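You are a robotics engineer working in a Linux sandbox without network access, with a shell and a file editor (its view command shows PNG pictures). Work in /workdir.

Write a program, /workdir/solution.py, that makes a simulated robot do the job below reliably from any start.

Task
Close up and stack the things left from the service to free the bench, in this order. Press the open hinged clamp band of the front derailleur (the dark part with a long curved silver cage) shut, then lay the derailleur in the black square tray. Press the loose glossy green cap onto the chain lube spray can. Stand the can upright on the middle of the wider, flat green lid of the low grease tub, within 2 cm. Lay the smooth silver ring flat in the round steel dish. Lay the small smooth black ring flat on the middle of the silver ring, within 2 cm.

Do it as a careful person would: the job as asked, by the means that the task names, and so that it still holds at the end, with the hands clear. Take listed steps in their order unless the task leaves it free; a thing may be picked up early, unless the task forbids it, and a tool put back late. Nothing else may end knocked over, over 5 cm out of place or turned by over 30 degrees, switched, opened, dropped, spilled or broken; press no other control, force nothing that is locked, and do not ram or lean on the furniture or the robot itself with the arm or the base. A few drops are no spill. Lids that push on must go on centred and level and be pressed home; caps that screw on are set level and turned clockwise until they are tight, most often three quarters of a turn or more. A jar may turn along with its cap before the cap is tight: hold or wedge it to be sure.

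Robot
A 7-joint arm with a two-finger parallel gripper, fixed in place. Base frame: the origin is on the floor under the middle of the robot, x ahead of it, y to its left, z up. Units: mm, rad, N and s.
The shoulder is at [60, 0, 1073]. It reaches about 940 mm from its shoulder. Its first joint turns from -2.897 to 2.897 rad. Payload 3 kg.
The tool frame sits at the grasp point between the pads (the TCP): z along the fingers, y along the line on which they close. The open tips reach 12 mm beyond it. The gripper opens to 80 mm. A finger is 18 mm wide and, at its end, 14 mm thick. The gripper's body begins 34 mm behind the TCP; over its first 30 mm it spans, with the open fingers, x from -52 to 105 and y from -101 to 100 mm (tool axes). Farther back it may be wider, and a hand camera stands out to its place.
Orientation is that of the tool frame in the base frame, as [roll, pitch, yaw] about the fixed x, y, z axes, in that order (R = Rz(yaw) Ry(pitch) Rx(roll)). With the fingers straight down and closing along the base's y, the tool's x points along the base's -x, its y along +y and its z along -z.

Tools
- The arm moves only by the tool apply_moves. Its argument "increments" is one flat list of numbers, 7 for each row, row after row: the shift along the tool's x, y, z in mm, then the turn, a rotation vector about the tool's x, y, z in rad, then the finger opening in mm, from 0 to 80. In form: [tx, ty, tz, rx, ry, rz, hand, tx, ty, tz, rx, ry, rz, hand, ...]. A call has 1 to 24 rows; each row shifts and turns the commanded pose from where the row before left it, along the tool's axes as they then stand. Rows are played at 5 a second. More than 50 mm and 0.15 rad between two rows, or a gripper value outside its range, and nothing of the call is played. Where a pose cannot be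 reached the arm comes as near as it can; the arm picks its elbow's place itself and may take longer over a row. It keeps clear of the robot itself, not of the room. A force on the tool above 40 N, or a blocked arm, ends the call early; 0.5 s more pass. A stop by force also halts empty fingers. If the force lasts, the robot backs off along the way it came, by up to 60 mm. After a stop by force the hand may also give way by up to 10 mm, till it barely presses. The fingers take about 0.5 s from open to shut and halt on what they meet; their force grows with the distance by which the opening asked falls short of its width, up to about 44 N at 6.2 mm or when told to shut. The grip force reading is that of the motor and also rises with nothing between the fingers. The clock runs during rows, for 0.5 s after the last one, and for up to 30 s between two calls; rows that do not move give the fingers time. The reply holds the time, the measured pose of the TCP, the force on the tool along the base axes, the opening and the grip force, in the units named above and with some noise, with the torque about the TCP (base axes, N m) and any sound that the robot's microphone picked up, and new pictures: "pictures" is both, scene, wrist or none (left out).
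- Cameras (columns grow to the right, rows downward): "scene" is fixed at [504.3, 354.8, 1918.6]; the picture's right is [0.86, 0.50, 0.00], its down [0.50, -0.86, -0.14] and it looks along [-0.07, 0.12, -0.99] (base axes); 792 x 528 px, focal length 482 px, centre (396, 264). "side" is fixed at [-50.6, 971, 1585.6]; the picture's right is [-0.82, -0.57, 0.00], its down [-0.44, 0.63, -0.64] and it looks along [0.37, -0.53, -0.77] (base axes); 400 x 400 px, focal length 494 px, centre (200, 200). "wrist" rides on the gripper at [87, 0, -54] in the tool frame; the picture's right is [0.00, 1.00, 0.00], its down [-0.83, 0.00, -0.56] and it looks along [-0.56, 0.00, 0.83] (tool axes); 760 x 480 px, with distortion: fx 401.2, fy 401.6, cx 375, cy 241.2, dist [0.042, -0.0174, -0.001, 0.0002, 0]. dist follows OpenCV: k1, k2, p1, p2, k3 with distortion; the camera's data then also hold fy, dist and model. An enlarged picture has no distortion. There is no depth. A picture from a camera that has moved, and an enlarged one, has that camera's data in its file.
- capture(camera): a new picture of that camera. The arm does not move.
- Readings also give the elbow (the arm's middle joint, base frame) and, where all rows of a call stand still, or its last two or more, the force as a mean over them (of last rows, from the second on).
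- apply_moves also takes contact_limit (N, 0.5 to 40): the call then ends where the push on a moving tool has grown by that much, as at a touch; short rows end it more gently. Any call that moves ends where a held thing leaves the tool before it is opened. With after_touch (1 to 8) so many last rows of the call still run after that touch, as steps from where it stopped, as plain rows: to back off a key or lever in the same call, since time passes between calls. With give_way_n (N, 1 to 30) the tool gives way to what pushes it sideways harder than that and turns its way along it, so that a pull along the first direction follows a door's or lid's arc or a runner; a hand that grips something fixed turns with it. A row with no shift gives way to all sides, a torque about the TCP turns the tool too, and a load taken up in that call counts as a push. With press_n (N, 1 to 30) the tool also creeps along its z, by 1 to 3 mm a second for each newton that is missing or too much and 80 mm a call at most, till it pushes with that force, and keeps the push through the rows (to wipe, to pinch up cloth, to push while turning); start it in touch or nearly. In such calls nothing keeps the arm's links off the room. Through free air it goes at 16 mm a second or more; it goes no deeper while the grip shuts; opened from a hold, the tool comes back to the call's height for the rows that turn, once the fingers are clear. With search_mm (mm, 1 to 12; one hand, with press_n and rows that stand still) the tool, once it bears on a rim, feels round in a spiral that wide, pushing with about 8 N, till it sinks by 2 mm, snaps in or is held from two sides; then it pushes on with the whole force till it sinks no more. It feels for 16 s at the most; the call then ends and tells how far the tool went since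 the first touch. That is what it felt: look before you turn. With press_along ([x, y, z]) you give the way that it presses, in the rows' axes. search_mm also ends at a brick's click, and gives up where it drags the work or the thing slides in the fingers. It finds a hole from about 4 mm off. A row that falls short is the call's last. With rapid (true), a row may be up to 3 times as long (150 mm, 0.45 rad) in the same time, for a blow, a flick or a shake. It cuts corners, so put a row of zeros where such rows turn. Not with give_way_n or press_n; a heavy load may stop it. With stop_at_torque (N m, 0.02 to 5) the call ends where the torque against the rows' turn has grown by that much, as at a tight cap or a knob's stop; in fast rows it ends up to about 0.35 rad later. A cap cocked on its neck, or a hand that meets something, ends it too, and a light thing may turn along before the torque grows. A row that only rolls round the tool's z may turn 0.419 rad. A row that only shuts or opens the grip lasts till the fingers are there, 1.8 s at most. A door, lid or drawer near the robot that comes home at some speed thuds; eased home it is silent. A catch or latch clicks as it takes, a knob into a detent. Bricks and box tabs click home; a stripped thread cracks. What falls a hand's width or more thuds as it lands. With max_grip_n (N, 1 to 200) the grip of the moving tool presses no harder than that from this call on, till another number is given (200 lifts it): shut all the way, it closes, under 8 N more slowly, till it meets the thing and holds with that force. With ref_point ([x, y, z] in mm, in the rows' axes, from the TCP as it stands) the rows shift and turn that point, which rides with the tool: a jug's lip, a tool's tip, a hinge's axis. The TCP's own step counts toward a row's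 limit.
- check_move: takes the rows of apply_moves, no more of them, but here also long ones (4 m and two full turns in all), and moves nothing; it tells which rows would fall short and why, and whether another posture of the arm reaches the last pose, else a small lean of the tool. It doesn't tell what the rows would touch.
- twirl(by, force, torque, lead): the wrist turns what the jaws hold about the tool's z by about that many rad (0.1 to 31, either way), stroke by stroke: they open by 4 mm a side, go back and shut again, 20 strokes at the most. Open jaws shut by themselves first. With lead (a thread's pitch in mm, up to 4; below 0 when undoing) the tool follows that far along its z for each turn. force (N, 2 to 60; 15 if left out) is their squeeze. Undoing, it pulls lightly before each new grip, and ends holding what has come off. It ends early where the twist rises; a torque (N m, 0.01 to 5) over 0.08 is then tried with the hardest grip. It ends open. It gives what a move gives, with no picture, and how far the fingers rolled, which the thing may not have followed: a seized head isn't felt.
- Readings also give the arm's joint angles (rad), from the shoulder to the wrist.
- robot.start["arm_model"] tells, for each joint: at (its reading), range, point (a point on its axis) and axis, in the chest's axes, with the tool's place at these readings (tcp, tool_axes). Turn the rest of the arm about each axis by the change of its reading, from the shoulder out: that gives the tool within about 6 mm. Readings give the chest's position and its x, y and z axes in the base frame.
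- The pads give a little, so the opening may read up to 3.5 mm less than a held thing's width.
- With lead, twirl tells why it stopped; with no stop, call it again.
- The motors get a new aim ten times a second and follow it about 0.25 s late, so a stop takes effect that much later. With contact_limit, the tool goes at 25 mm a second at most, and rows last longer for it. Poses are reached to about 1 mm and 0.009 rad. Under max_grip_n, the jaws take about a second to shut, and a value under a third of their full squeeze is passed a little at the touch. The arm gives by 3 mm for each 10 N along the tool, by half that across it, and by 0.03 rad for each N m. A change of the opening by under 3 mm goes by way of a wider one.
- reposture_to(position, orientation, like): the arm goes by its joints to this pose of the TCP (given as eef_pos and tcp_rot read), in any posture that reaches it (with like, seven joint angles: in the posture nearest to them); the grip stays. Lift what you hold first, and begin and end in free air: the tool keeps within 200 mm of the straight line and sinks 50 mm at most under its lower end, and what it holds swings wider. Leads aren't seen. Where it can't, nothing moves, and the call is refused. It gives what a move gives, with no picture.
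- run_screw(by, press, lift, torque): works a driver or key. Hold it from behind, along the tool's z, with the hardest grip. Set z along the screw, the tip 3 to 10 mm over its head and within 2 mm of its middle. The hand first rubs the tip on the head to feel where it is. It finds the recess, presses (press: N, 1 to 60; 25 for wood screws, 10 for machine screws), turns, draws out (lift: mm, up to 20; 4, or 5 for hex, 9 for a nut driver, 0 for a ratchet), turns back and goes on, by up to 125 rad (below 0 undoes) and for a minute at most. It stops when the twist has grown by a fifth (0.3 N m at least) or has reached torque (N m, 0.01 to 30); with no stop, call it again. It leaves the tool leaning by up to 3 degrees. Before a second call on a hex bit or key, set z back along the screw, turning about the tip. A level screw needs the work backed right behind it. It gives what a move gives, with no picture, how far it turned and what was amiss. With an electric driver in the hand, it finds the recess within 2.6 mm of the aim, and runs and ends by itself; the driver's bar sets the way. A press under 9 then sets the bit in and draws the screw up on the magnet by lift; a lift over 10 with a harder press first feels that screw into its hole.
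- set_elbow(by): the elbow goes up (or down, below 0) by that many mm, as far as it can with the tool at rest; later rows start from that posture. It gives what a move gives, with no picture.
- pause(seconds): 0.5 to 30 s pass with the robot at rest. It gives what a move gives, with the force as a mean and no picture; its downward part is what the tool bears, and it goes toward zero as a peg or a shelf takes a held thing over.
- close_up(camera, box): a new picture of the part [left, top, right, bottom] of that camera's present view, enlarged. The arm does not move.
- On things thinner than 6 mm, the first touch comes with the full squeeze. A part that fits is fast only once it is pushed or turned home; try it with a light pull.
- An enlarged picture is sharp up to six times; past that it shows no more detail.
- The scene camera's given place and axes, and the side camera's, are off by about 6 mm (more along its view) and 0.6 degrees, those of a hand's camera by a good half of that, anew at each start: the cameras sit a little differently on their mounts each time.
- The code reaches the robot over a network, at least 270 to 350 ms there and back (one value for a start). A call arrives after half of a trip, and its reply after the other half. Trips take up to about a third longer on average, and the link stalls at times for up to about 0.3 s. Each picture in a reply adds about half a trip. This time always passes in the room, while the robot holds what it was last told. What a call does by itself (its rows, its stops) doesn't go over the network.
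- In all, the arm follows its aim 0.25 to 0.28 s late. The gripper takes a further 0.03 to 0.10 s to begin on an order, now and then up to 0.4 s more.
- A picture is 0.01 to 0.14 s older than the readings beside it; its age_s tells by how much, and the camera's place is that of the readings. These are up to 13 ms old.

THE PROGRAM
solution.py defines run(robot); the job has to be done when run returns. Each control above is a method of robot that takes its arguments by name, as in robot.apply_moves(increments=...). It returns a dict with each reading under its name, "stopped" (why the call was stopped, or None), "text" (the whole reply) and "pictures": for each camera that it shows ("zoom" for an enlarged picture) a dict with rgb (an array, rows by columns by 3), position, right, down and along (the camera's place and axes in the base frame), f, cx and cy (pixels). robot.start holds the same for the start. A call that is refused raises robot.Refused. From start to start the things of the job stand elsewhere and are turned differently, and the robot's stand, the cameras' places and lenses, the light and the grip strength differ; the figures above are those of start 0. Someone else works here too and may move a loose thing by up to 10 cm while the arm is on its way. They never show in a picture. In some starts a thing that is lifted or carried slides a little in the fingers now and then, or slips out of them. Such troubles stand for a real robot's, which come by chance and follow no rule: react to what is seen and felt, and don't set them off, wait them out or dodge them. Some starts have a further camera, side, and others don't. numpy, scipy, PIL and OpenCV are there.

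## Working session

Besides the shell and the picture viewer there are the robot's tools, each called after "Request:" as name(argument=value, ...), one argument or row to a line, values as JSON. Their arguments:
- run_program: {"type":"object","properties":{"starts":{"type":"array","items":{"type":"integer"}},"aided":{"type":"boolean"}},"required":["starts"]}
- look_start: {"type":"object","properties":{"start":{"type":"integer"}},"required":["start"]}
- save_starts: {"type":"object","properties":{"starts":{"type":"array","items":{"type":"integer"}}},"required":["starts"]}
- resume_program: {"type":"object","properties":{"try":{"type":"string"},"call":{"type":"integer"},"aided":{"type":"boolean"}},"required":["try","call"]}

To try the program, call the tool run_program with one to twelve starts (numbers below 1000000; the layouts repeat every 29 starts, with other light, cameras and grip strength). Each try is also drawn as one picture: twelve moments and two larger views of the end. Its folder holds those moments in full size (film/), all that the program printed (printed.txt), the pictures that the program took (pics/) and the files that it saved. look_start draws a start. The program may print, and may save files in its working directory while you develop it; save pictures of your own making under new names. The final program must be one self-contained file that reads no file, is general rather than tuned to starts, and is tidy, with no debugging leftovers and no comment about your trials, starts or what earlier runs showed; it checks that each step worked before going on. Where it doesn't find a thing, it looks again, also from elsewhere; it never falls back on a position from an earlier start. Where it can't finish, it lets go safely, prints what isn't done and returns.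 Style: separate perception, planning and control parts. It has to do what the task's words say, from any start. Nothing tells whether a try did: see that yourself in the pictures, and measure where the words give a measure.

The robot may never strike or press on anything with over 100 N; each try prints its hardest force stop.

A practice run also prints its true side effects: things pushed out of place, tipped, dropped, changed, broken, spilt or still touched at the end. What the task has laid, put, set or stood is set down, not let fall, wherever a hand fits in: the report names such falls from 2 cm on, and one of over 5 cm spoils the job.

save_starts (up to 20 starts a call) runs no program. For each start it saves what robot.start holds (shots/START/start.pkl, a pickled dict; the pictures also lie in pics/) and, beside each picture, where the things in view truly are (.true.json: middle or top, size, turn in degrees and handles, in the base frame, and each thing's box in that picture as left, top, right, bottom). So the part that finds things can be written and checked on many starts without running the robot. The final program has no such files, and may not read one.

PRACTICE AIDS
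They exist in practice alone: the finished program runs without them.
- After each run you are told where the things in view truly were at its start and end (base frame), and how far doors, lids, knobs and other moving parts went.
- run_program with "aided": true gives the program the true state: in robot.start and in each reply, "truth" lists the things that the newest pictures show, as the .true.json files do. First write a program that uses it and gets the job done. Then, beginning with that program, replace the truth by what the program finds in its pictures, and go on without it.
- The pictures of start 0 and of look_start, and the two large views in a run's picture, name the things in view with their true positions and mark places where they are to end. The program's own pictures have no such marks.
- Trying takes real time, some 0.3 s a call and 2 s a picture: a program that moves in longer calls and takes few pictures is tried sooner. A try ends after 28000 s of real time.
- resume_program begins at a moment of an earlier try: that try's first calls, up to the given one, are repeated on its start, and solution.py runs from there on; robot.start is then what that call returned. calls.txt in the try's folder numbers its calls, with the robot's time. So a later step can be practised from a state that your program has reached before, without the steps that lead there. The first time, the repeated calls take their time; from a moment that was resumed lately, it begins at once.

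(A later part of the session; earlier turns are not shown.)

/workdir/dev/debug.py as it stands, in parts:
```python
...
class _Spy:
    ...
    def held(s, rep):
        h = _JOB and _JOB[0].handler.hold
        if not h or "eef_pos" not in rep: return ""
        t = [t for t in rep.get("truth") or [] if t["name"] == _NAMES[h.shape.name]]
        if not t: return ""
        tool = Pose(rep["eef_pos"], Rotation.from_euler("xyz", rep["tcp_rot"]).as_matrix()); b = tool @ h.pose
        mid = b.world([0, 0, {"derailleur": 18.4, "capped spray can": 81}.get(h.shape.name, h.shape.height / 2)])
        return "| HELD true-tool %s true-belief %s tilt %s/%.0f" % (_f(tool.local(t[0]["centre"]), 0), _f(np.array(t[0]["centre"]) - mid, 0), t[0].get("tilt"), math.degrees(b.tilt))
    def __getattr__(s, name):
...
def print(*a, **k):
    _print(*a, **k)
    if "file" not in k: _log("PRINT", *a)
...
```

Request:
run_program(
  starts=[112,113],
  aided=true,
)

```text
start 112: the program ran to its end; ended at 423 s after 175 calls; force stops 0; side effects: none; picture: runs/040_start112/film.png
truly, at the start (base frame, mm): derailleur clamp band middle [718.0, -81.0, 798.0], turned to 100.0 degrees (shut 0.0, open 100.0); front derailleur middle [691.0, -47.0, 778.0], turned 76.0 degrees; gear tray top [791.0, -240.0, 763.0], turned 170.0 degrees; chain lube can middle [662.0, 670.0, 841.0], turned 161.0 degrees; grease tub lid middle [695.0, 460.0, 802.0], turned -90.0 degrees; headset cup middle [510.0, 153.0, 766.0], turned 78.0 degrees; parts dish top [674.0, 294.0, 774.0], turned -21.0 degrees; headset spacer middle [505.0, 71.0, 765.0], turned -1.0 degrees; derailleur cable arm middle [619.0, 4.0, 798.0], turned to -0.0 degrees (shut 0.0, open 25.0)
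truly, at the end (base frame, mm): derailleur clamp band middle [761.0, -270.0, 790.0], turned to 0.3 degrees (shut 0.0, open 100.0); front derailleur middle [783.0, -252.0, 782.0], turned 40.0 degrees; gear tray top [793.0, -241.0, 763.0], turned 170.0 degrees; chain lube can middle [699.0, 458.0, 890.0], turned 116.0 degrees; grease tub lid middle [695.0, 460.0, 802.0], turned -90.0 degrees; headset cup middle [510.0, 153.0, 766.0], turned 78.0 degrees; parts dish top [674.0, 294.0, 774.0], turned -21.0 degrees; headset spacer middle [505.0, 71.0, 765.0], turned -1.0 degrees; derailleur cage middle [818.0, -242.0, 806.0], slid to -0.0 (shut 0.0, open 12.0); saddle middle [779.0, -470.0, 793.0], turned -167.0 degrees; derailleur cable arm middle [755.0, -169.0, 802.0], turned to -0.0 degrees (shut 0.0, open 25.0); gear tray middle [793.0, -241.0, 777.0], turned 170.0 degrees; jockey wheel middle [776.0, -177.0, 767.0], turned -70.0 degrees; jockey wheel middle [846.0, -183.0, 767.0], turned -90.0 degrees; kickstand foot middle [959.0, -355.0, 771.0], slid to 0.0 (shut 0.0, open 40.0); kickstand lock collar middle [962.0, -354.0, 771.0], turned to -0.0 degrees (shut 0.0, open 180.0)
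truly, parts that move: derailleur clamp band turns from 0 (shut) to 100 (open) degrees: 100 at the start, -0 to 100 on the way, 0.3 at the end; derailleur cable arm turns from 0 (shut) to 25 (open) degrees: -0 at the start, -0 to -0 on the way, -0 at the end; derailleur cage slides from 0 (shut) to 12 (open) mm: -0 at the start, -0 to -0 on the way, -0 at the end; left pedal spindle turns from 0 (shut) to 360 (open) degrees: -0 at the start, -0 to -0 on the way, -0 at the end; kickstand foot slides from 0 (shut) to 40 (open) mm: 0 at the start, 0 to 0 on the way, 0 at the end; bell lever turns from 0 (shut) to 20 (open) degrees: -0 at the start, -0 to -0 on the way, -0 at the end; kickstand lock collar turns from 0 (shut) to 180 (open) degrees: -0 at the start, -0 to -0 on the way, -0 at the end; lamp key slides from 0 (shut) to 2 (open) mm: -0 at the start, -0 to -0 on the way, -0 at the end
All steps are done.

start 113: the program ran to its end; ended at 408 s after 162 calls; force stops 0; side effects: none; picture: runs/040_start113/film.png
truly, at the start (base frame, mm): derailleur clamp band middle [698.0, 3.0, 798.0], turned to 100.0 degrees (shut 0.0, open 100.0); front derailleur middle [686.0, 46.0, 778.0], turned 53.0 degrees; gear tray top [757.0, -248.0, 763.0], turned 97.0 degrees; chain lube can middle [692.0, 608.0, 841.0], turned -125.0 degrees; grease tub lid middle [695.0, 410.0, 802.0], turned -90.0 degrees; headset cup middle [524.0, 136.0, 766.0], turned 113.0 degrees; parts dish top [655.0, 240.0, 774.0], turned -90.0 degrees; headset spacer middle [546.0, -67.0, 765.0], turned 6.0 degrees; lid middle [560.0, 390.0, 783.0], turned -90.0 degrees; steel parts dish middle [655.0, 240.0, 781.0], turned -90.0 degrees; derailleur cable arm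 middle [640.0, 121.0, 798.0], turned to -0.0 degrees (shut 0.0, open 25.0); grease tub middle [695.0, 410.0, 782.0], turned -90.0 degrees; derailleur cage middle [719.0, 64.0, 802.0], slid to -0.0 (shut 0.0, open 12.0)
truly, at the end (base frame, mm): derailleur clamp band middle [730.0, -249.0, 790.0], turned to 0.1 degrees (shut 0.0, open 100.0); front derailleur middle [755.0, -260.0, 782.0], turned -23.0 degrees; gear tray top [757.0, -248.0, 763.0], turned 97.0 degrees; chain lube can middle [698.0, 409.0, 890.0], turned -156.0 degrees; grease tub lid middle [695.0, 410.0, 802.0], turned -90.0 degrees; headset cup middle [524.0, 136.0, 766.0], turned 113.0 degrees; parts dish top [655.0, 240.0, 774.0], turned -90.0 degrees; headset spacer middle [546.0, -67.0, 765.0], turned 6.0 degrees; derailleur cage middle [781.0, -286.0, 806.0], slid to -0.0 (shut 0.0, open 12.0); gear tray middle [757.0, -248.0, 777.0], turned 97.0 degrees; derailleur cable arm middle [816.0, -197.0, 802.0], turned to -0.0 degrees (shut 0.0, open 25.0); jockey wheel middle [813.0, -213.0, 767.0], turned -143.0 degrees; jockey wheel middle [828.0, -282.0, 767.0], turned -163.0 degrees; saddle middle [779.0, -520.0, 793.0], turned -167.0 degrees; 16-tooth sprocket middle [830.0, -10.0, 761.0], turned -90.0 degrees; kickstand foot middle [959.0, -405.0, 771.0], slid to 0.0 (shut 0.0, open 40.0)
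truly, parts that move: derailleur clamp band turns from 0 (shut) to 100 (open) degrees: 100 at the start, -0 to 100 on the way, 0.1 at the end; derailleur cable arm turns from 0 (shut) to 25 (open) degrees: -0 at the start, -0 to -0 on the way, -0 at the end; derailleur cage slides from 0 (shut) to 12 (open) mm: -0 at the start, -0 to -0 on the way, -0 at the end; left pedal spindle turns from 0 (shut) to 360 (open) degrees: -0 at the start, -0 to -0 on the way, -0 at the end; right pedal spindle turns from 0 (shut) to 360 (open) degrees: -0 at the start, -0 to -0 on the way, -0 at the end; bell lever turns from 0 (shut) to 20 (open) degrees: -0 at the start, -0 to -0 on the way, -0 at the end; kickstand foot slides from 0 (shut) to 40 (open) mm: 0 at the start, 0 to 0 on the way, 0 at the end; kickstand lock collar turns from 0 (shut) to 180 (open) degrees: -0 at the start, -0 to -0 on the way, -0 at the end
All steps are done.
```

```bash
cd /workdir && for s in 112 113; do echo == $s; awk '/seen green cap/{n++} n>=2' runs/040_start$s/log.txt | grep -v "plan\|truth lid\|capture" | sed 's/q \[[^]]*\]//; s/apply//; s/HELD true-tool/TT/; s/true-belief/TB/; s/^ *[0-9]* *//' | grep -A3 "TT\|held" | cut -c1-150 | head -50; done
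```

```text
== 112
#108   6  t276 [560.6 440.1 806.5] F [0.2 -0.8 0.5] op 64.6   | TT [-5 -0 7] TB [-0 1 1] tilt 0/0
#109  11  t280 [560.9 438.4 970.4] F [0.5 -0.8 -0.1] op 64.6   | TT [-5 0 8] TB [-0 0 1] tilt 0/0
#110  22  t285 [609.7 614.8 969.5] F [-0.5 0.6 1.3] op 64.6   | TT [-6 0 8] TB [-0 -0 0] tilt 0/0
#111   1  t286 [607.9 614.5 970.6] F [0.1 0.6 1.0] op 64.6   | TT [-5 -0 7] TB [-0 -0 1] tilt 0/0
held green cap shift [-0.0 -0.0 0.0] turn 0.000 match 0.91 -> 0.91
seen spray can [663.8 670.8 758.9] yaw 0 tilt 0 match 0.90 share 0.67 err [1.8 0.8]
#113   2  t289 [608.8 615.0 1000.3] F [-0.5 1.0 0.5] op 64.6   | TT [-6 0 7] TB [-0 -1 1] tilt 0/0
#114   5  t291 [661.8 670.2 998.7] F [-0.1 -0.6 -0.4] op 64.6   | TT [-5 0 7] TB [-0 -1 1] tilt 0/0
#115   2  t292 [663.3 670.9 971.2] F [-0.1 1.2 0.2] op 64.6   | TT [-6 -0 7] TB [-1 -1 1] tilt 0/0
#116   2 7.0 t294 [663.7 670.0 963.9] F [-0.4 0.0 0.2] op 64.6   | TT [-5 0 7] TB [-0 -1 1] tilt 0/0
#117 pause  0  t296 [663.8 669.9 964.0] F [0.0 0.4 0.4] op 64.6   | TT [-5 0 7] TB [-0 -0 1] tilt 0/0
#118   7 7.0 t299 [662.1 669.9 934.2] F [-0.9 0.2 0.6] op 64.6   | TT [-6 -0 7] TB [-1 -0 1] tilt 0/0
#119   1 7.0 t300 [663.0 670.5 934.5] F [0.2 -0.2 -0.1] op 64.6   | TT [-6 -0 8] TB [-0 -0 0] tilt 0/0
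#120  17 4.0 t302 [663.6 670.4 923.3] F [-1.3 -1.3 -0.1] op 64.6  touch | TT [-5 -0 8] TB [-0 0 1] tilt 0/0
#121  17 15.0 t306 [663.8 671.1 922.3] F [-0.3 -0.2 0.0] op 64.6  touch heard: snap | TT [-6 0 7] TB [-0 -1 1] tilt 1/0
#122   3  t308 [664.4 670.4 922.1] F [0.3 -0.3 0.5] op 79.9   
#123   6  t310 [664.6 670.2 952.6] F [-0.5 1.1 -0.7] op 79.9   
#124   2  t311 [665.3 671.1 992.5] F [-0.1 -0.4 -0.6] op 79.9   
--
#151   6  t373 [661.0 669.3 937.4] F [0.3 -0.3 -2.7] op 64.7   | TT [-48 -0 65] TB [0 1 1] tilt 0/0
#152   4  t375 [661.4 669.3 989.6] F [-0.6 -0.9 -3.4] op 64.7   | TT [-48 0 65] TB [1 1 1] tilt 0/0
#153  14  t378 [615.7 459.2 994.4] F [-0.1 0.3 -2.6] op 64.6   | TT [-48 0 64] TB [0 -0 1] tilt 0/0
#154   1  t380 [614.9 461.4 990.7] F [-0.3 -0.5 -2.8] op 64.6   | TT [-48 0 65] TB [0 0 1] tilt 0/0
held capped spray can shift [-0.0 0.1 0.0] turn 0.000 match 0.97 -> 0.97
seen grease tub [696.8 459.7 758.9] yaw 0 tilt 0 match 0.96 share 1.00 err [1.8 -0.3]
#156   2  t382 [613.7 461.5 1022.1] F [0.1 -0.4 -3.9] op 64.6   | TT [-48 0 65] TB [1 0 1] tilt 1/0
#157   6  t385 [695.4 459.0 1022.0] F [-0.5 0.4 -3.5] op 64.6   | TT [-48 0 65] TB [1 0 0] tilt 0/0
#158   2  t386 [696.1 460.0 991.9] F [-0.1 0.1 -2.9] op 64.6   | TT [-48 0 65] TB [0 -0 0] tilt 1/0
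#159   3 7.0 t387 [697.3 461.9 983.3] F [0.7 0.1 -2.2] op 64.6   | TT [-48 1 64] TB [0 -0 1] tilt 1/0
#160   1 7.0 t388 [695.1 459.6 982.0] F [0.1 0.2 -1.9] op 64.6   | TT [-49 1 65] TB [0 -0 0] tilt 0/0
#161   1 7.0 t389 [695.5 461.2 982.9] F [0.3 0.6 -3.3] op 64.6   | TT [-48 0 65] TB [1 0 0] tilt 0/0
#162  17 4.0 t393 [697.6 459.4 970.8] F [0.3 -0.1 -2.0] op 64.6  touch | TT [-49 1 65] TB [0 -0 1] tilt 1/0
#163   3  t394 [697.3 460.1 970.8] F [0.3 0.4 -0.3] op 79.9   
#164   6  t396 [696.2 458.9 1000.4] F [0.2 0.2 -0.8] op 79.9   
#165   2  t397 [696.7 458.8 1039.7] F [0.3 -0.7 -0.6] op 79.9   
== 113
#98   6  t268 [559.7 389.6 808.2] F [-0.9 0.8 -0.4] op 64.6   | TT [-6 -0 7] TB [0 0 -0] tilt 0/0
#99  11  t271 [560.5 390.1 970.8] F [0.0 0.0 -0.1] op 64.6   | TT [-6 -0 8] TB [0 -0 -1] tilt 0/0
#100  19  t276 [622.8 567.8 970.0] F [0.3 0.1 0.2] op 64.6   | TT [-6 -0 8] TB [0 0 -1] tilt 0/0
#101   1  t277 [622.5 567.7 971.1] F [-0.2 -0.8 -0.2] op 64.6   | TT [-6 -0 8] TB [0 0 -1] tilt 0/0
held green cap shift [-0.0 -0.1 -0.0] turn 0.000 match 0.93 -> 0.93
seen spray can [692.0 607.8 760.1] yaw 0 tilt 0 match 0.93 share 0.67 err [0.0 -0.2]
#103   2  t280 [622.7 565.9 1000.7] F [0.4 0.8 0.9] op 64.6   | TT [-6 0 8] TB [0 0 -1] tilt 0/0
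#104   6  t282 [690.7 608.1 1000.4] F [0.2 -0.4 0.2] op 64.6   | TT [-6 0 8] TB [0 -0 -0] tilt 0/0
#105   2  t283 [691.7 609.6 970.4] F [-0.9 -0.2 0.1] op 64.6   | TT [-5 -0 8] TB [0 0 -0] tilt 0/0
#106   2 7.0 t284 [692.5 607.3 964.4] F [0.2 -0.6 0.0] op 64.6   | TT [-6 -0 7] TB [-0 -0 -0] tilt 0/0
#107 pause  0  t287 [692.5 607.3 964.5] F [-0.3 -1.0 -0.2] op 64.6   | TT [-6 -0 7] TB [-0 -0 -0] tilt 0/0
#108   7 7.0 t289 [693.1 607.4 933.9] F [-0.1 -0.7 0.3] op 64.6   | TT [-6 0 8] TB [-0 -1 -1] tilt 0/0
#109   1 7.0 t290 [692.2 608.2 935.3] F [0.3 -0.2 -0.4] op 64.6   | TT [-7 0 8] TB [-0 -0 -1] tilt 0/0
#110  17 4.0 t293 [691.9 608.1 923.9] F [0.1 -0.8 0.5] op 64.6  touch | TT [-6 0 8] TB [0 -0 -1] tilt 0/0
#111  17 15.0 t297 [692.1 607.9 922.6] F [-0.5 -0.5 0.0] op 64.6  touch heard: snap | TT [-6 -0 8] TB [-0 0 -0] tilt 0/0
#112   3  t298 [692.1 607.9 922.6] F [-0.9 -0.2 -1.8] op 79.8   
#113   6  t300 [692.0 607.4 952.7] F [-0.7 0.3 -0.4] op 79.8   
#114   2  t302 [692.5 606.9 992.8] F [0.2 -0.3 -0.5] op 79.8   
--
#138   6  t355 [691.7 607.8 937.2] F [-1.2 0.8 -3.4] op 64.6   | TT [-51 1 66] TB [1 -1 -1] tilt 0/0
#139   5  t357 [690.9 608.5 1006.3] F [0.4 0.3 -3.0] op 64.6   | TT [-51 1 66] TB [0 -2 -1] tilt 0/0
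#140  14  t360 [613.9 407.3 1004.8] F [0.1 -0.2 -3.4] op 64.6   | TT [-50 2 66] TB [1 -2 -0] tilt 1/0
#141   1  t362 [614.1 408.1 995.0] F [-0.4 0.9 -3.6] op 64.6   | TT [-51 1 66] TB [0 -2 -0] tilt 1/0
held capped spray can shift [0.0 1.3 0.0] turn 0.000 match 0.86 -> 0.96
seen grease tub [695.9 410.1 760.1] yaw 0 tilt 0 match 0.96 share 1.00 err [0.9 0.1]
#143   2  t364 [615.4 407.7 1024.7] F [-0.3 -0.2 -2.8] op 64.6   | TT [-50 1 66] TB [0 -0 -0] tilt 1/0
#144   6  t366 [695.3 410.3 1025.5] F [-0.7 -0.3 -2.7] op 64.6   | TT [-50 2 65] TB [0 -1 0] tilt 0/1
#145   2  t368 [695.2 410.1 995.7] F [-0.3 0.3 -3.2] op 64.6   | TT [-50 2 66] TB [0 -1 -0] tilt 1/0
#146   3 7.0 t369 [695.5 409.7 983.6] F [-0.2 -0.9 -2.9] op 64.6   | TT [-50 2 65] TB [0 -2 0] tilt 1/0
#147   1 7.0 t370 [694.7 409.1 985.0] F [-0.3 0.0 -4.0] op 64.5   | TT [-51 2 66] TB [-0 -1 -0] tilt 1/0
#148   1 7.0 t372 [695.0 410.6 984.7] F [-0.7 0.7 -3.8] op 64.5   | TT [-50 2 66] TB [0 -1 -0] tilt 1/0
#149  16 4.0 t375 [696.5 410.1 972.9] F [0.7 -0.3 -2.3] op 64.5  touch | TT [-51 1 66] TB [0 -1 -0] tilt 0/0
#150   3  t376 [696.6 410.2 973.0] F [0.3 -0.1 0.2] op 79.7   
#151   6  t378 [695.4 409.5 1003.5] F [-0.5 -0.4 0.3] op 79.7   
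#152   2  t380 [695.6 409.3 1044.8] F [0.7 -1.8 -0.6] op 79.7   
```

```bash
cd /workdir && cat > solution.py <<'E'
import numpy as np
from scipy.spatial.transform import Rotation
def run(robot):
    def show(r):
        R=Rotation.from_euler("xyz",r["tcp_rot"]).as_matrix()
        print(r["eef_pos"],r["force"],r["opening"],[l for l in r["text"].splitlines() if l.startswith(("heard","stopped"))],[(t["name"],t["centre"],t.get("tilt"),((np.array(t["centre"])-r["eef_pos"])@R).round(0).tolist()) for t in r["truth"] if t["name"] in ("lid","chain lube can")])
    show(robot.start)
    r=robot.start
    for k in range(3):
        R=Rotation.from_euler("xyz",r["tcp_rot"]).as_matrix()
        r=robot.apply_moves(increments=[*(R.T@[0,0,-1.5]),0,0,0,0]*16,contact_limit=4.0,pictures="wrist"); show(r)
E
```

```text
(no output)
```

Request:
resume_program(
  try="runs/039_start113",
  call=119,
  aided=true,
)

```text
start 113: the program ran to its end; ended at 310 s after 3 calls; force stops 0; side effects: lubricant can/cap is still touched; picture: runs/041_start113/film.png
truly, at the start (base frame, mm): derailleur clamp band middle [698.0, 3.0, 798.0], turned to 100.0 degrees (shut 0.0, open 100.0); front derailleur middle [686.0, 46.0, 778.0], turned 53.0 degrees; gear tray top [757.0, -248.0, 763.0], turned 97.0 degrees; chain lube can middle [692.0, 608.0, 841.0], turned -125.0 degrees; grease tub lid middle [695.0, 410.0, 802.0], turned -90.0 degrees; headset cup middle [524.0, 136.0, 766.0], turned 113.0 degrees; parts dish top [655.0, 240.0, 774.0], turned -90.0 degrees; headset spacer middle [546.0, -67.0, 765.0], turned 6.0 degrees; lid middle [560.0, 390.0, 783.0], turned -90.0 degrees; steel parts dish middle [655.0, 240.0, 781.0], turned -90.0 degrees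; derailleur cable arm middle [640.0, 121.0, 798.0], turned to -0.0 degrees (shut 0.0, open 25.0); grease tub middle [695.0, 410.0, 782.0], turned -90.0 degrees; derailleur cage middle [719.0, 64.0, 802.0], slid to -0.0 (shut 0.0, open 12.0)
truly, at the end (base frame, mm): derailleur clamp band middle [729.0, -250.0, 790.0], turned to -0.0 degrees (shut 0.0, open 100.0); front derailleur middle [754.0, -261.0, 782.0], turned -23.0 degrees; gear tray top [757.0, -248.0, 763.0], turned 97.0 degrees; chain lube can middle [692.0, 608.0, 841.0], turned -125.0 degrees; grease tub lid middle [695.0, 410.0, 802.0], turned -90.0 degrees; headset cup middle [524.0, 136.0, 766.0], turned 113.0 degrees; parts dish top [655.0, 240.0, 774.0], turned -90.0 degrees; headset spacer middle [546.0, -67.0, 765.0], turned 6.0 degrees; lid middle [693.0, 608.0, 913.0], turned -3.0 degrees; bell lever middle [826.0, 567.0, 777.0], turned to -0.0 degrees (shut 0.0, open 20.0); bicycle bell middle [874.0, 585.0, 782.0], turned -70.0 degrees; bicycle lamp middle [863.0, 690.0, 774.0], turned -165.0 degrees; grease tub middle [695.0, 410.0, 782.0], turned -90.0 degrees; tyre lever middle [860.0, 485.0, 764.0], turned 8.0 degrees; tyre lever middle [854.0, 448.0, 764.0], turned 1.0 degrees; tyre lever middle [848.0, 412.0, 764.0], turned -6.0 degrees
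truly, parts that move: derailleur clamp band turns from 0 (shut) to 100 (open) degrees: 100 at the start, -0 to 100 on the way, -0 at the end; derailleur cable arm turns from 0 (shut) to 25 (open) degrees: -0 at the start, -0 to -0 on the way, -0 at the end; derailleur cage slides from 0 (shut) to 12 (open) mm: -0 at the start, -0 to -0 on the way, -0 at the end; left pedal spindle turns from 0 (shut) to 360 (open) degrees: -0 at the start, -0 to -0 on the way, -0 at the end; right pedal spindle turns from 0 (shut) to 360 (open) degrees: -0 at the start, -0 to -0 on the way, -0 at the end; bell lever turns from 0 (shut) to 20 (open) degrees: -0 at the start, -0 to -0 on the way, -0 at the end; kickstand foot slides from 0 (shut) to 40 (open) mm: 0 at the start, 0 to 0 on the way, 0 at the end; kickstand lock collar turns from 0 (shut) to 180 (open) degrees: -0 at the start, -0 to -0 on the way, -0 at the end
[692.0, 607.7, 936.8] [-1.5, -1.8, 14.9] 63.8 ['heard: snap'] [('chain lube can', [692.0, 608.0, 841.0], 0, [-58.0, -1.0, 76.0]), ('lid', [692.0, 608.0, 913.0], 0, [-14.0, -0.0, 19.0])]
[692.1, 607.8, 936.9] [-0.4, -0.1, 2.5] 63.8 ["stopped in row 4: the force on the tool changed by as much as was asked; the commanded pose now lies on the row's line, as far along as the tool got"] [('chain lube can', [692.0, 608.0, 841.0], 0, [-58.0, -1.0, 76.0]), ('lid', [692.0, 608.0, 913.0], 0, [-15.0, -0.0, 19.0])]
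[692.1, 607.8, 936.9] [-1.0, -0.5, 0.4] 63.8 ["stopped in row 3: the force on the tool changed by as much as was asked; the commanded pose now lies on the row's line, as far along as the tool got"] [('chain lube can', [692.0, 608.0, 841.0], 0, [-58.0, -1.0, 76.0]), ('lid', [692.0, 608.0, 913.0], 0, [-15.0, -0.0, 19.0])]
[692.3, 608.0, 936.9] [-0.8, -0.2, -0.1] 63.8 ["stopped in row 3: the force on the tool changed by as much as was asked; the commanded pose now lies on the row's line, as far along as the tool got"] [('chain lube can', [692.0, 608.0, 841.0], 0, [-58.0, -1.0, 76.0]), ('lid', [693.0, 608.0, 913.0], 0, [-14.0, 0.0, 19.0])]
```

Request:
resume_program(
  try="runs/039_start112",
  call=119,
  aided=true,
)

```text
start 112: the program ran to its end; ended at 308 s after 3 calls; force stops 0; side effects: lubricant can/cap is still touched; picture: runs/042_start112/film.png
truly, at the start (base frame, mm): derailleur clamp band middle [718.0, -81.0, 798.0], turned to 100.0 degrees (shut 0.0, open 100.0); front derailleur middle [691.0, -47.0, 778.0], turned 76.0 degrees; gear tray top [791.0, -240.0, 763.0], turned 170.0 degrees; chain lube can middle [662.0, 670.0, 841.0], turned 161.0 degrees; grease tub lid middle [695.0, 460.0, 802.0], turned -90.0 degrees; headset cup middle [510.0, 153.0, 766.0], turned 78.0 degrees; parts dish top [674.0, 294.0, 774.0], turned -21.0 degrees; headset spacer middle [505.0, 71.0, 765.0], turned -1.0 degrees; derailleur cable arm middle [619.0, 4.0, 798.0], turned to -0.0 degrees (shut 0.0, open 25.0)
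truly, at the end (base frame, mm): derailleur clamp band middle [759.0, -272.0, 790.0], turned to -0.0 degrees (shut 0.0, open 100.0); front derailleur middle [780.0, -255.0, 782.0], turned 39.0 degrees; gear tray top [791.0, -240.0, 763.0], turned 170.0 degrees; chain lube can middle [664.0, 672.0, 841.0], turned 162.0 degrees; grease tub lid middle [695.0, 460.0, 802.0], turned -90.0 degrees; headset cup middle [510.0, 153.0, 766.0], turned 78.0 degrees; parts dish top [674.0, 294.0, 774.0], turned -21.0 degrees; headset spacer middle [505.0, 71.0, 765.0], turned -1.0 degrees; lid middle [665.0, 671.0, 917.0], turned 15.0 degrees; bell lever middle [826.0, 618.0, 777.0], turned to -0.0 degrees (shut 0.0, open 20.0); bicycle bell middle [874.0, 635.0, 782.0], turned -70.0 degrees; grease tub middle [695.0, 460.0, 782.0], turned -90.0 degrees; bicycle lamp middle [863.0, 741.0, 774.0], turned -165.0 degrees; lamp key middle [872.0, 763.0, 790.0], slid to -0.0 (shut 0.0, open 2.0); tyre lever middle [860.0, 535.0, 764.0], turned 8.0 degrees; tyre lever middle [854.0, 499.0, 764.0], turned 1.0 degrees
truly, parts that move: derailleur clamp band turns from 0 (shut) to 100 (open) degrees: 100 at the start, -0 to 100 on the way, -0 at the end; derailleur cable arm turns from 0 (shut) to 25 (open) degrees: -0 at the start, -0 to -0 on the way, -0 at the end; derailleur cage slides from 0 (shut) to 12 (open) mm: -0 at the start, -0 to -0 on the way, -0 at the end; left pedal spindle turns from 0 (shut) to 360 (open) degrees: -0 at the start, -0 to -0 on the way, -0 at the end; kickstand foot slides from 0 (shut) to 40 (open) mm: 0 at the start, 0 to 0 on the way, 0 at the end; bell lever turns from 0 (shut) to 20 (open) degrees: -0 at the start, -0 to -0 on the way, -0 at the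 end; kickstand lock collar turns from 0 (shut) to 180 (open) degrees: -0 at the start, -0 to -0 on the way, -0 at the end; lamp key slides from 0 (shut) to 2 (open) mm: -0 at the start, -0 to -0 on the way, -0 at the end
[663.7, 671.5, 930.7] [0.1, 0.0, 0.4] 64.8 [] [('chain lube can', [662.0, 670.0, 841.0], 0, [-64.0, 0.0, 63.0]), ('lid', [664.0, 672.0, 921.0], 6, [-6.0, -0.0, 7.0])]
[664.0, 670.4, 928.9] [-1.2, -0.6, 0.8] 64.8 ["stopped in row 5: the force on the tool changed by as much as was asked; the commanded pose now lies on the row's line, as far along as the tool got"] [('chain lube can', [662.0, 670.0, 841.0], 0, [-62.0, -1.0, 62.0]), ('lid', [664.0, 671.0, 920.0], 6, [-6.0, -0.0, 7.0])]
[663.8, 670.1, 928.2] [-1.4, -1.1, 1.5] 64.8 ["stopped in row 4: the force on the tool changed by as much as was asked; the commanded pose now lies on the row's line, as far along as the tool got"] [('chain lube can', [662.0, 670.0, 841.0], 0, [-61.0, -1.0, 62.0]), ('lid', [664.0, 670.0, 919.0], 6, [-6.0, 0.0, 7.0])]
[664.9, 670.6, 926.2] [0.2, 0.4, 0.6] 64.8 ["stopped in row 4: the force on the tool changed by as much as was asked; the commanded pose now lies on the row's line, as far along as the tool got"] [('chain lube can', [664.0, 672.0, 841.0], 0, [-59.0, -1.0, 62.0]), ('lid', [665.0, 671.0, 917.0], 6, [-6.0, -0.0, 7.0])]
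```

```bash
cd /workdir && wc -l src/*.py && cat src/p4_job.py
```

```text
  131 src/p0_geometry.py
  738 src/p1_perception.py
  378 src/p2_planning.py
  413 src/p3_control.py
  181 src/p4_job.py
 1841 total


# ======================================================================================
# The job: each step, the check that it holds, and their order
# ======================================================================================

TRIES_A_STEP, TRIES_IN_ALL = 6, 24
Step = namedtuple("Step", "name do holds")


class Job:
    def __init__(self, robot):
        self.handler = Handler(robot)
        self.arm, self.planner, self.bench = self.handler.arm, self.handler.planner, self.handler.bench
        self.steps = [Step("press the clamp band shut", self.shut_band, self.band_is_shut),
                      Step("lay the derailleur in the tray", self.lay_derailleur, self.derailleur_is_in_tray),
                      Step("press the cap onto the can", self.press_cap, self.cap_is_on),
                      Step("stand the can on the grease tub", self.stand_can, self.can_is_on_tub),
                      Step("lay the silver ring in the dish", self.lay_silver_ring, self.silver_ring_is_in_dish),
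                      Step("lay the black ring on the silver ring", self.lay_black_ring, self.black_ring_is_on_silver)]
        self.done, self.doubted = set(), set()

    # ------------------------------------------------------------------------ the steps

    def shut_band(self):
        handler, arm = self.handler, self.arm
        handler.find(DERAILLEUR)
        arm.jaws = 0.0
        start = handler.approach(DERAILLEUR, lambda: self.planner.band_press(arm.pose), 55)
        pose = self.bench.poses[DERAILLEUR]
        arm.settle(start)
        arm.play([Pose(pose.world(point), start.R) for point in band_stroke()[1:]], 15.0)
        pressed = Pose(pose.world(BAND_PRESSED), start.R)
        arm.move(arm.pose.raised(10), GUARDED_PACE)
        arm.creep(pressed.raised(10))
        touched = arm.feel(pressed.raised(-11), 10.0, 1.0)
        height = arm.pose.p[2] - pressed.p[2]
        handler.travel(arm.pose.raised(80))
        may_rock = DERAILLEUR in self.bench.upset
        if not may_rock and (not touched or abs(height) > 3):
            raise Setback("the fingers did not come to rest on the shut band")

    def lay_derailleur(self):
        def place(hold):
            tray = self.bench.poses[TRAY]
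            wheels = tray.local(clutter(self.handler.found_in[TRAY], tray.p + UP * 9, 125))
            inside = np.all(np.abs(wheels[:, :2]) < np.array(TRAY_INSIDE) - 10, axis=1)
            return self.planner.in_tray(hold, wheels[inside], self.arm.pose)

        if DERAILLEUR in self.bench.upset:  # A fall may have sprung the band.
            self.shut_band()
        self.handler.find(TRAY)
        self.handler.take(DERAILLEUR, place, 90)
        self.handler.put(TRAY, place, 60, 120)

    def centring_on(self, target, rise):
        return lambda hold: self.planner.centred(hold, target, rise, self.arm.pose)

    def press_cap(self):
        handler, arm, place = self.handler, self.arm, self.centring_on(CAN, CAP_SEAT)
        if CAP in self.bench.upset:
            handler.stand_up(CAP)
        handler.find(CAN)
        handler.take(CAP, place, 60)
        seat = handler.approach(CAN, lambda: place(handler.hold), 48)
        handler.travel(seat.raised(48))
        arm.settle(seat.raised(42))
        unladen = arm.weight()
        handler.set_down(seat)
        for force in (15.0, 25.0, 33.0):
            arm.feel(seat.raised(-15), force, 1.0)
            if arm.heard("snap") or self.can_comes_along(seat, unladen):
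                break
        else:
            raise Setback("the cap did not go home")
        del self.bench.poses[CAN]
        handler.hold = Hold(CAPPED_CAN, handler.hold.grip, handler.hold.pose @ Pose(-UP * CAP_SEAT))
        handler.let_go(70)

    def can_comes_along(self, seat, unladen):
        """Try the cap with a light pull: when it is fast, the hand bears the can's weight."""
        self.arm.move(seat.raised(6), TOUCH_PACE)
        fast = self.arm.weight() > unladen + 1.4
        self.arm.feel(seat.raised(-8), 5.0, 1.0)
        return fast

    def stand_can(self):
        if CAPPED_CAN in self.bench.upset:
            self.handler.stand_up(CAPPED_CAN)
        self.stack(CAPPED_CAN, TUB, TUB.height, 22, 70)

    def lay_silver_ring(self):
        self.stack(SILVER_RING, DISH, DISH_FLOOR, 75, 110)

    def lay_black_ring(self):
        self.stack(BLACK_RING, SILVER_RING, SILVER_RING.height, 55, 100)

    def stack(self, shape, target, top, rise, retreat):
        place = self.centring_on(target, top)
        self.handler.find(target)
        self.handler.take(shape, place, 55)
        self.handler.put(target, place, rise, retreat)

    # ------------------------------------------------------------------------ the checks

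    def band_is_shut(self):
        """The band is looked at along its hinge, from the side on which nothing covers it."""
        known = self.bench.poses[DERAILLEUR]
        self.handler.aim_camera(known.world(BAND_CENTRE), -known.R[:, 0])
        pose = self.handler.find(DERAILLEUR)
        return band_opening(self.handler.view, pose) < math.radians(7)

    def derailleur_is_in_tray(self):
        pose, tray = self.handler.find(DERAILLEUR), self.bench.poses.get(TRAY)
        return tray is not None and bool(np.all(np.abs(tray.local(pose.p)[:2]) < np.array(TRAY_INSIDE) - 15))

    def cap_is_on(self):
        pose = self.handler.find(CAPPED_CAN)
        if green_share(self.handler.view, pose, disc(24, 160)) < 0.3:
            self.bench.poses[CAN] = self.bench.poses.pop(CAPPED_CAN)
            self.bench.upset.add(CAP)
        return CAPPED_CAN in self.bench.poses

    def rests_on(self, shape, target, within):
        pose, under = self.handler.find(shape), self.bench.poses[target]
        return flat_distance(pose.p, under.p) < within and pose.p[2] > under.p[2] + 5

    def can_is_on_tub(self):
        return self.rests_on(CAPPED_CAN, TUB, 10)

    def silver_ring_is_in_dish(self):
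        return self.rests_on(SILVER_RING, DISH, 35)

    def black_ring_is_on_silver(self):
        return self.rests_on(BLACK_RING, SILVER_RING, 6)

    # ------------------------------------------------------------------------ the order

    def undone(self):
        return [step for step in self.steps if step not in self.done]

    def review(self):
        """Look again at the steps that are in doubt, and reopen those that no longer hold."""
        for step in self.steps:
            if step in self.doubted & self.done and not step.holds():
                print(f"{step.name}: it no longer holds")
                self.done.remove(step)
            self.doubted.discard(step)

    def attempt(self, step):
        """Do a step and check it. Till it holds, the step before it is in doubt; after the last, the earlier ones."""
        self.doubted.update(self.steps[:self.steps.index(step)][-1:])
        step.do()
        if not step.holds():
            raise Setback("it does not hold")
        self.done.add(step)
        self.doubted = set() if self.undone() else set(self.steps[:-2])

    def work(self):
        self.handler.survey([CAN, CAP, TUB, DISH, SILVER_RING, BLACK_RING, TRAY, DERAILLEUR])
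        tried = []
        for _ in range(TRIES_IN_ALL):
            try:
                self.review()
                if not self.undone() or tried.count(self.undone()[0]) == TRIES_A_STEP:
                    return
                tried.append(self.undone()[0])
                self.attempt(tried[-1])
            except Setback as setback:
                print(f"{tried[-1].name}: {setback}")
                self.handler.recover()


def run(robot):
    job = Job(robot)
    try:
        job.work()
    except Exception as reason:  # Whatever ends the work, the hand must still be freed.
        print(f"Stopping: {reason}")
    job.handler.recover()
    print("Not done: " + "; ".join(step.name for step in job.undone()) if job.undone() else "All steps are done.")
```

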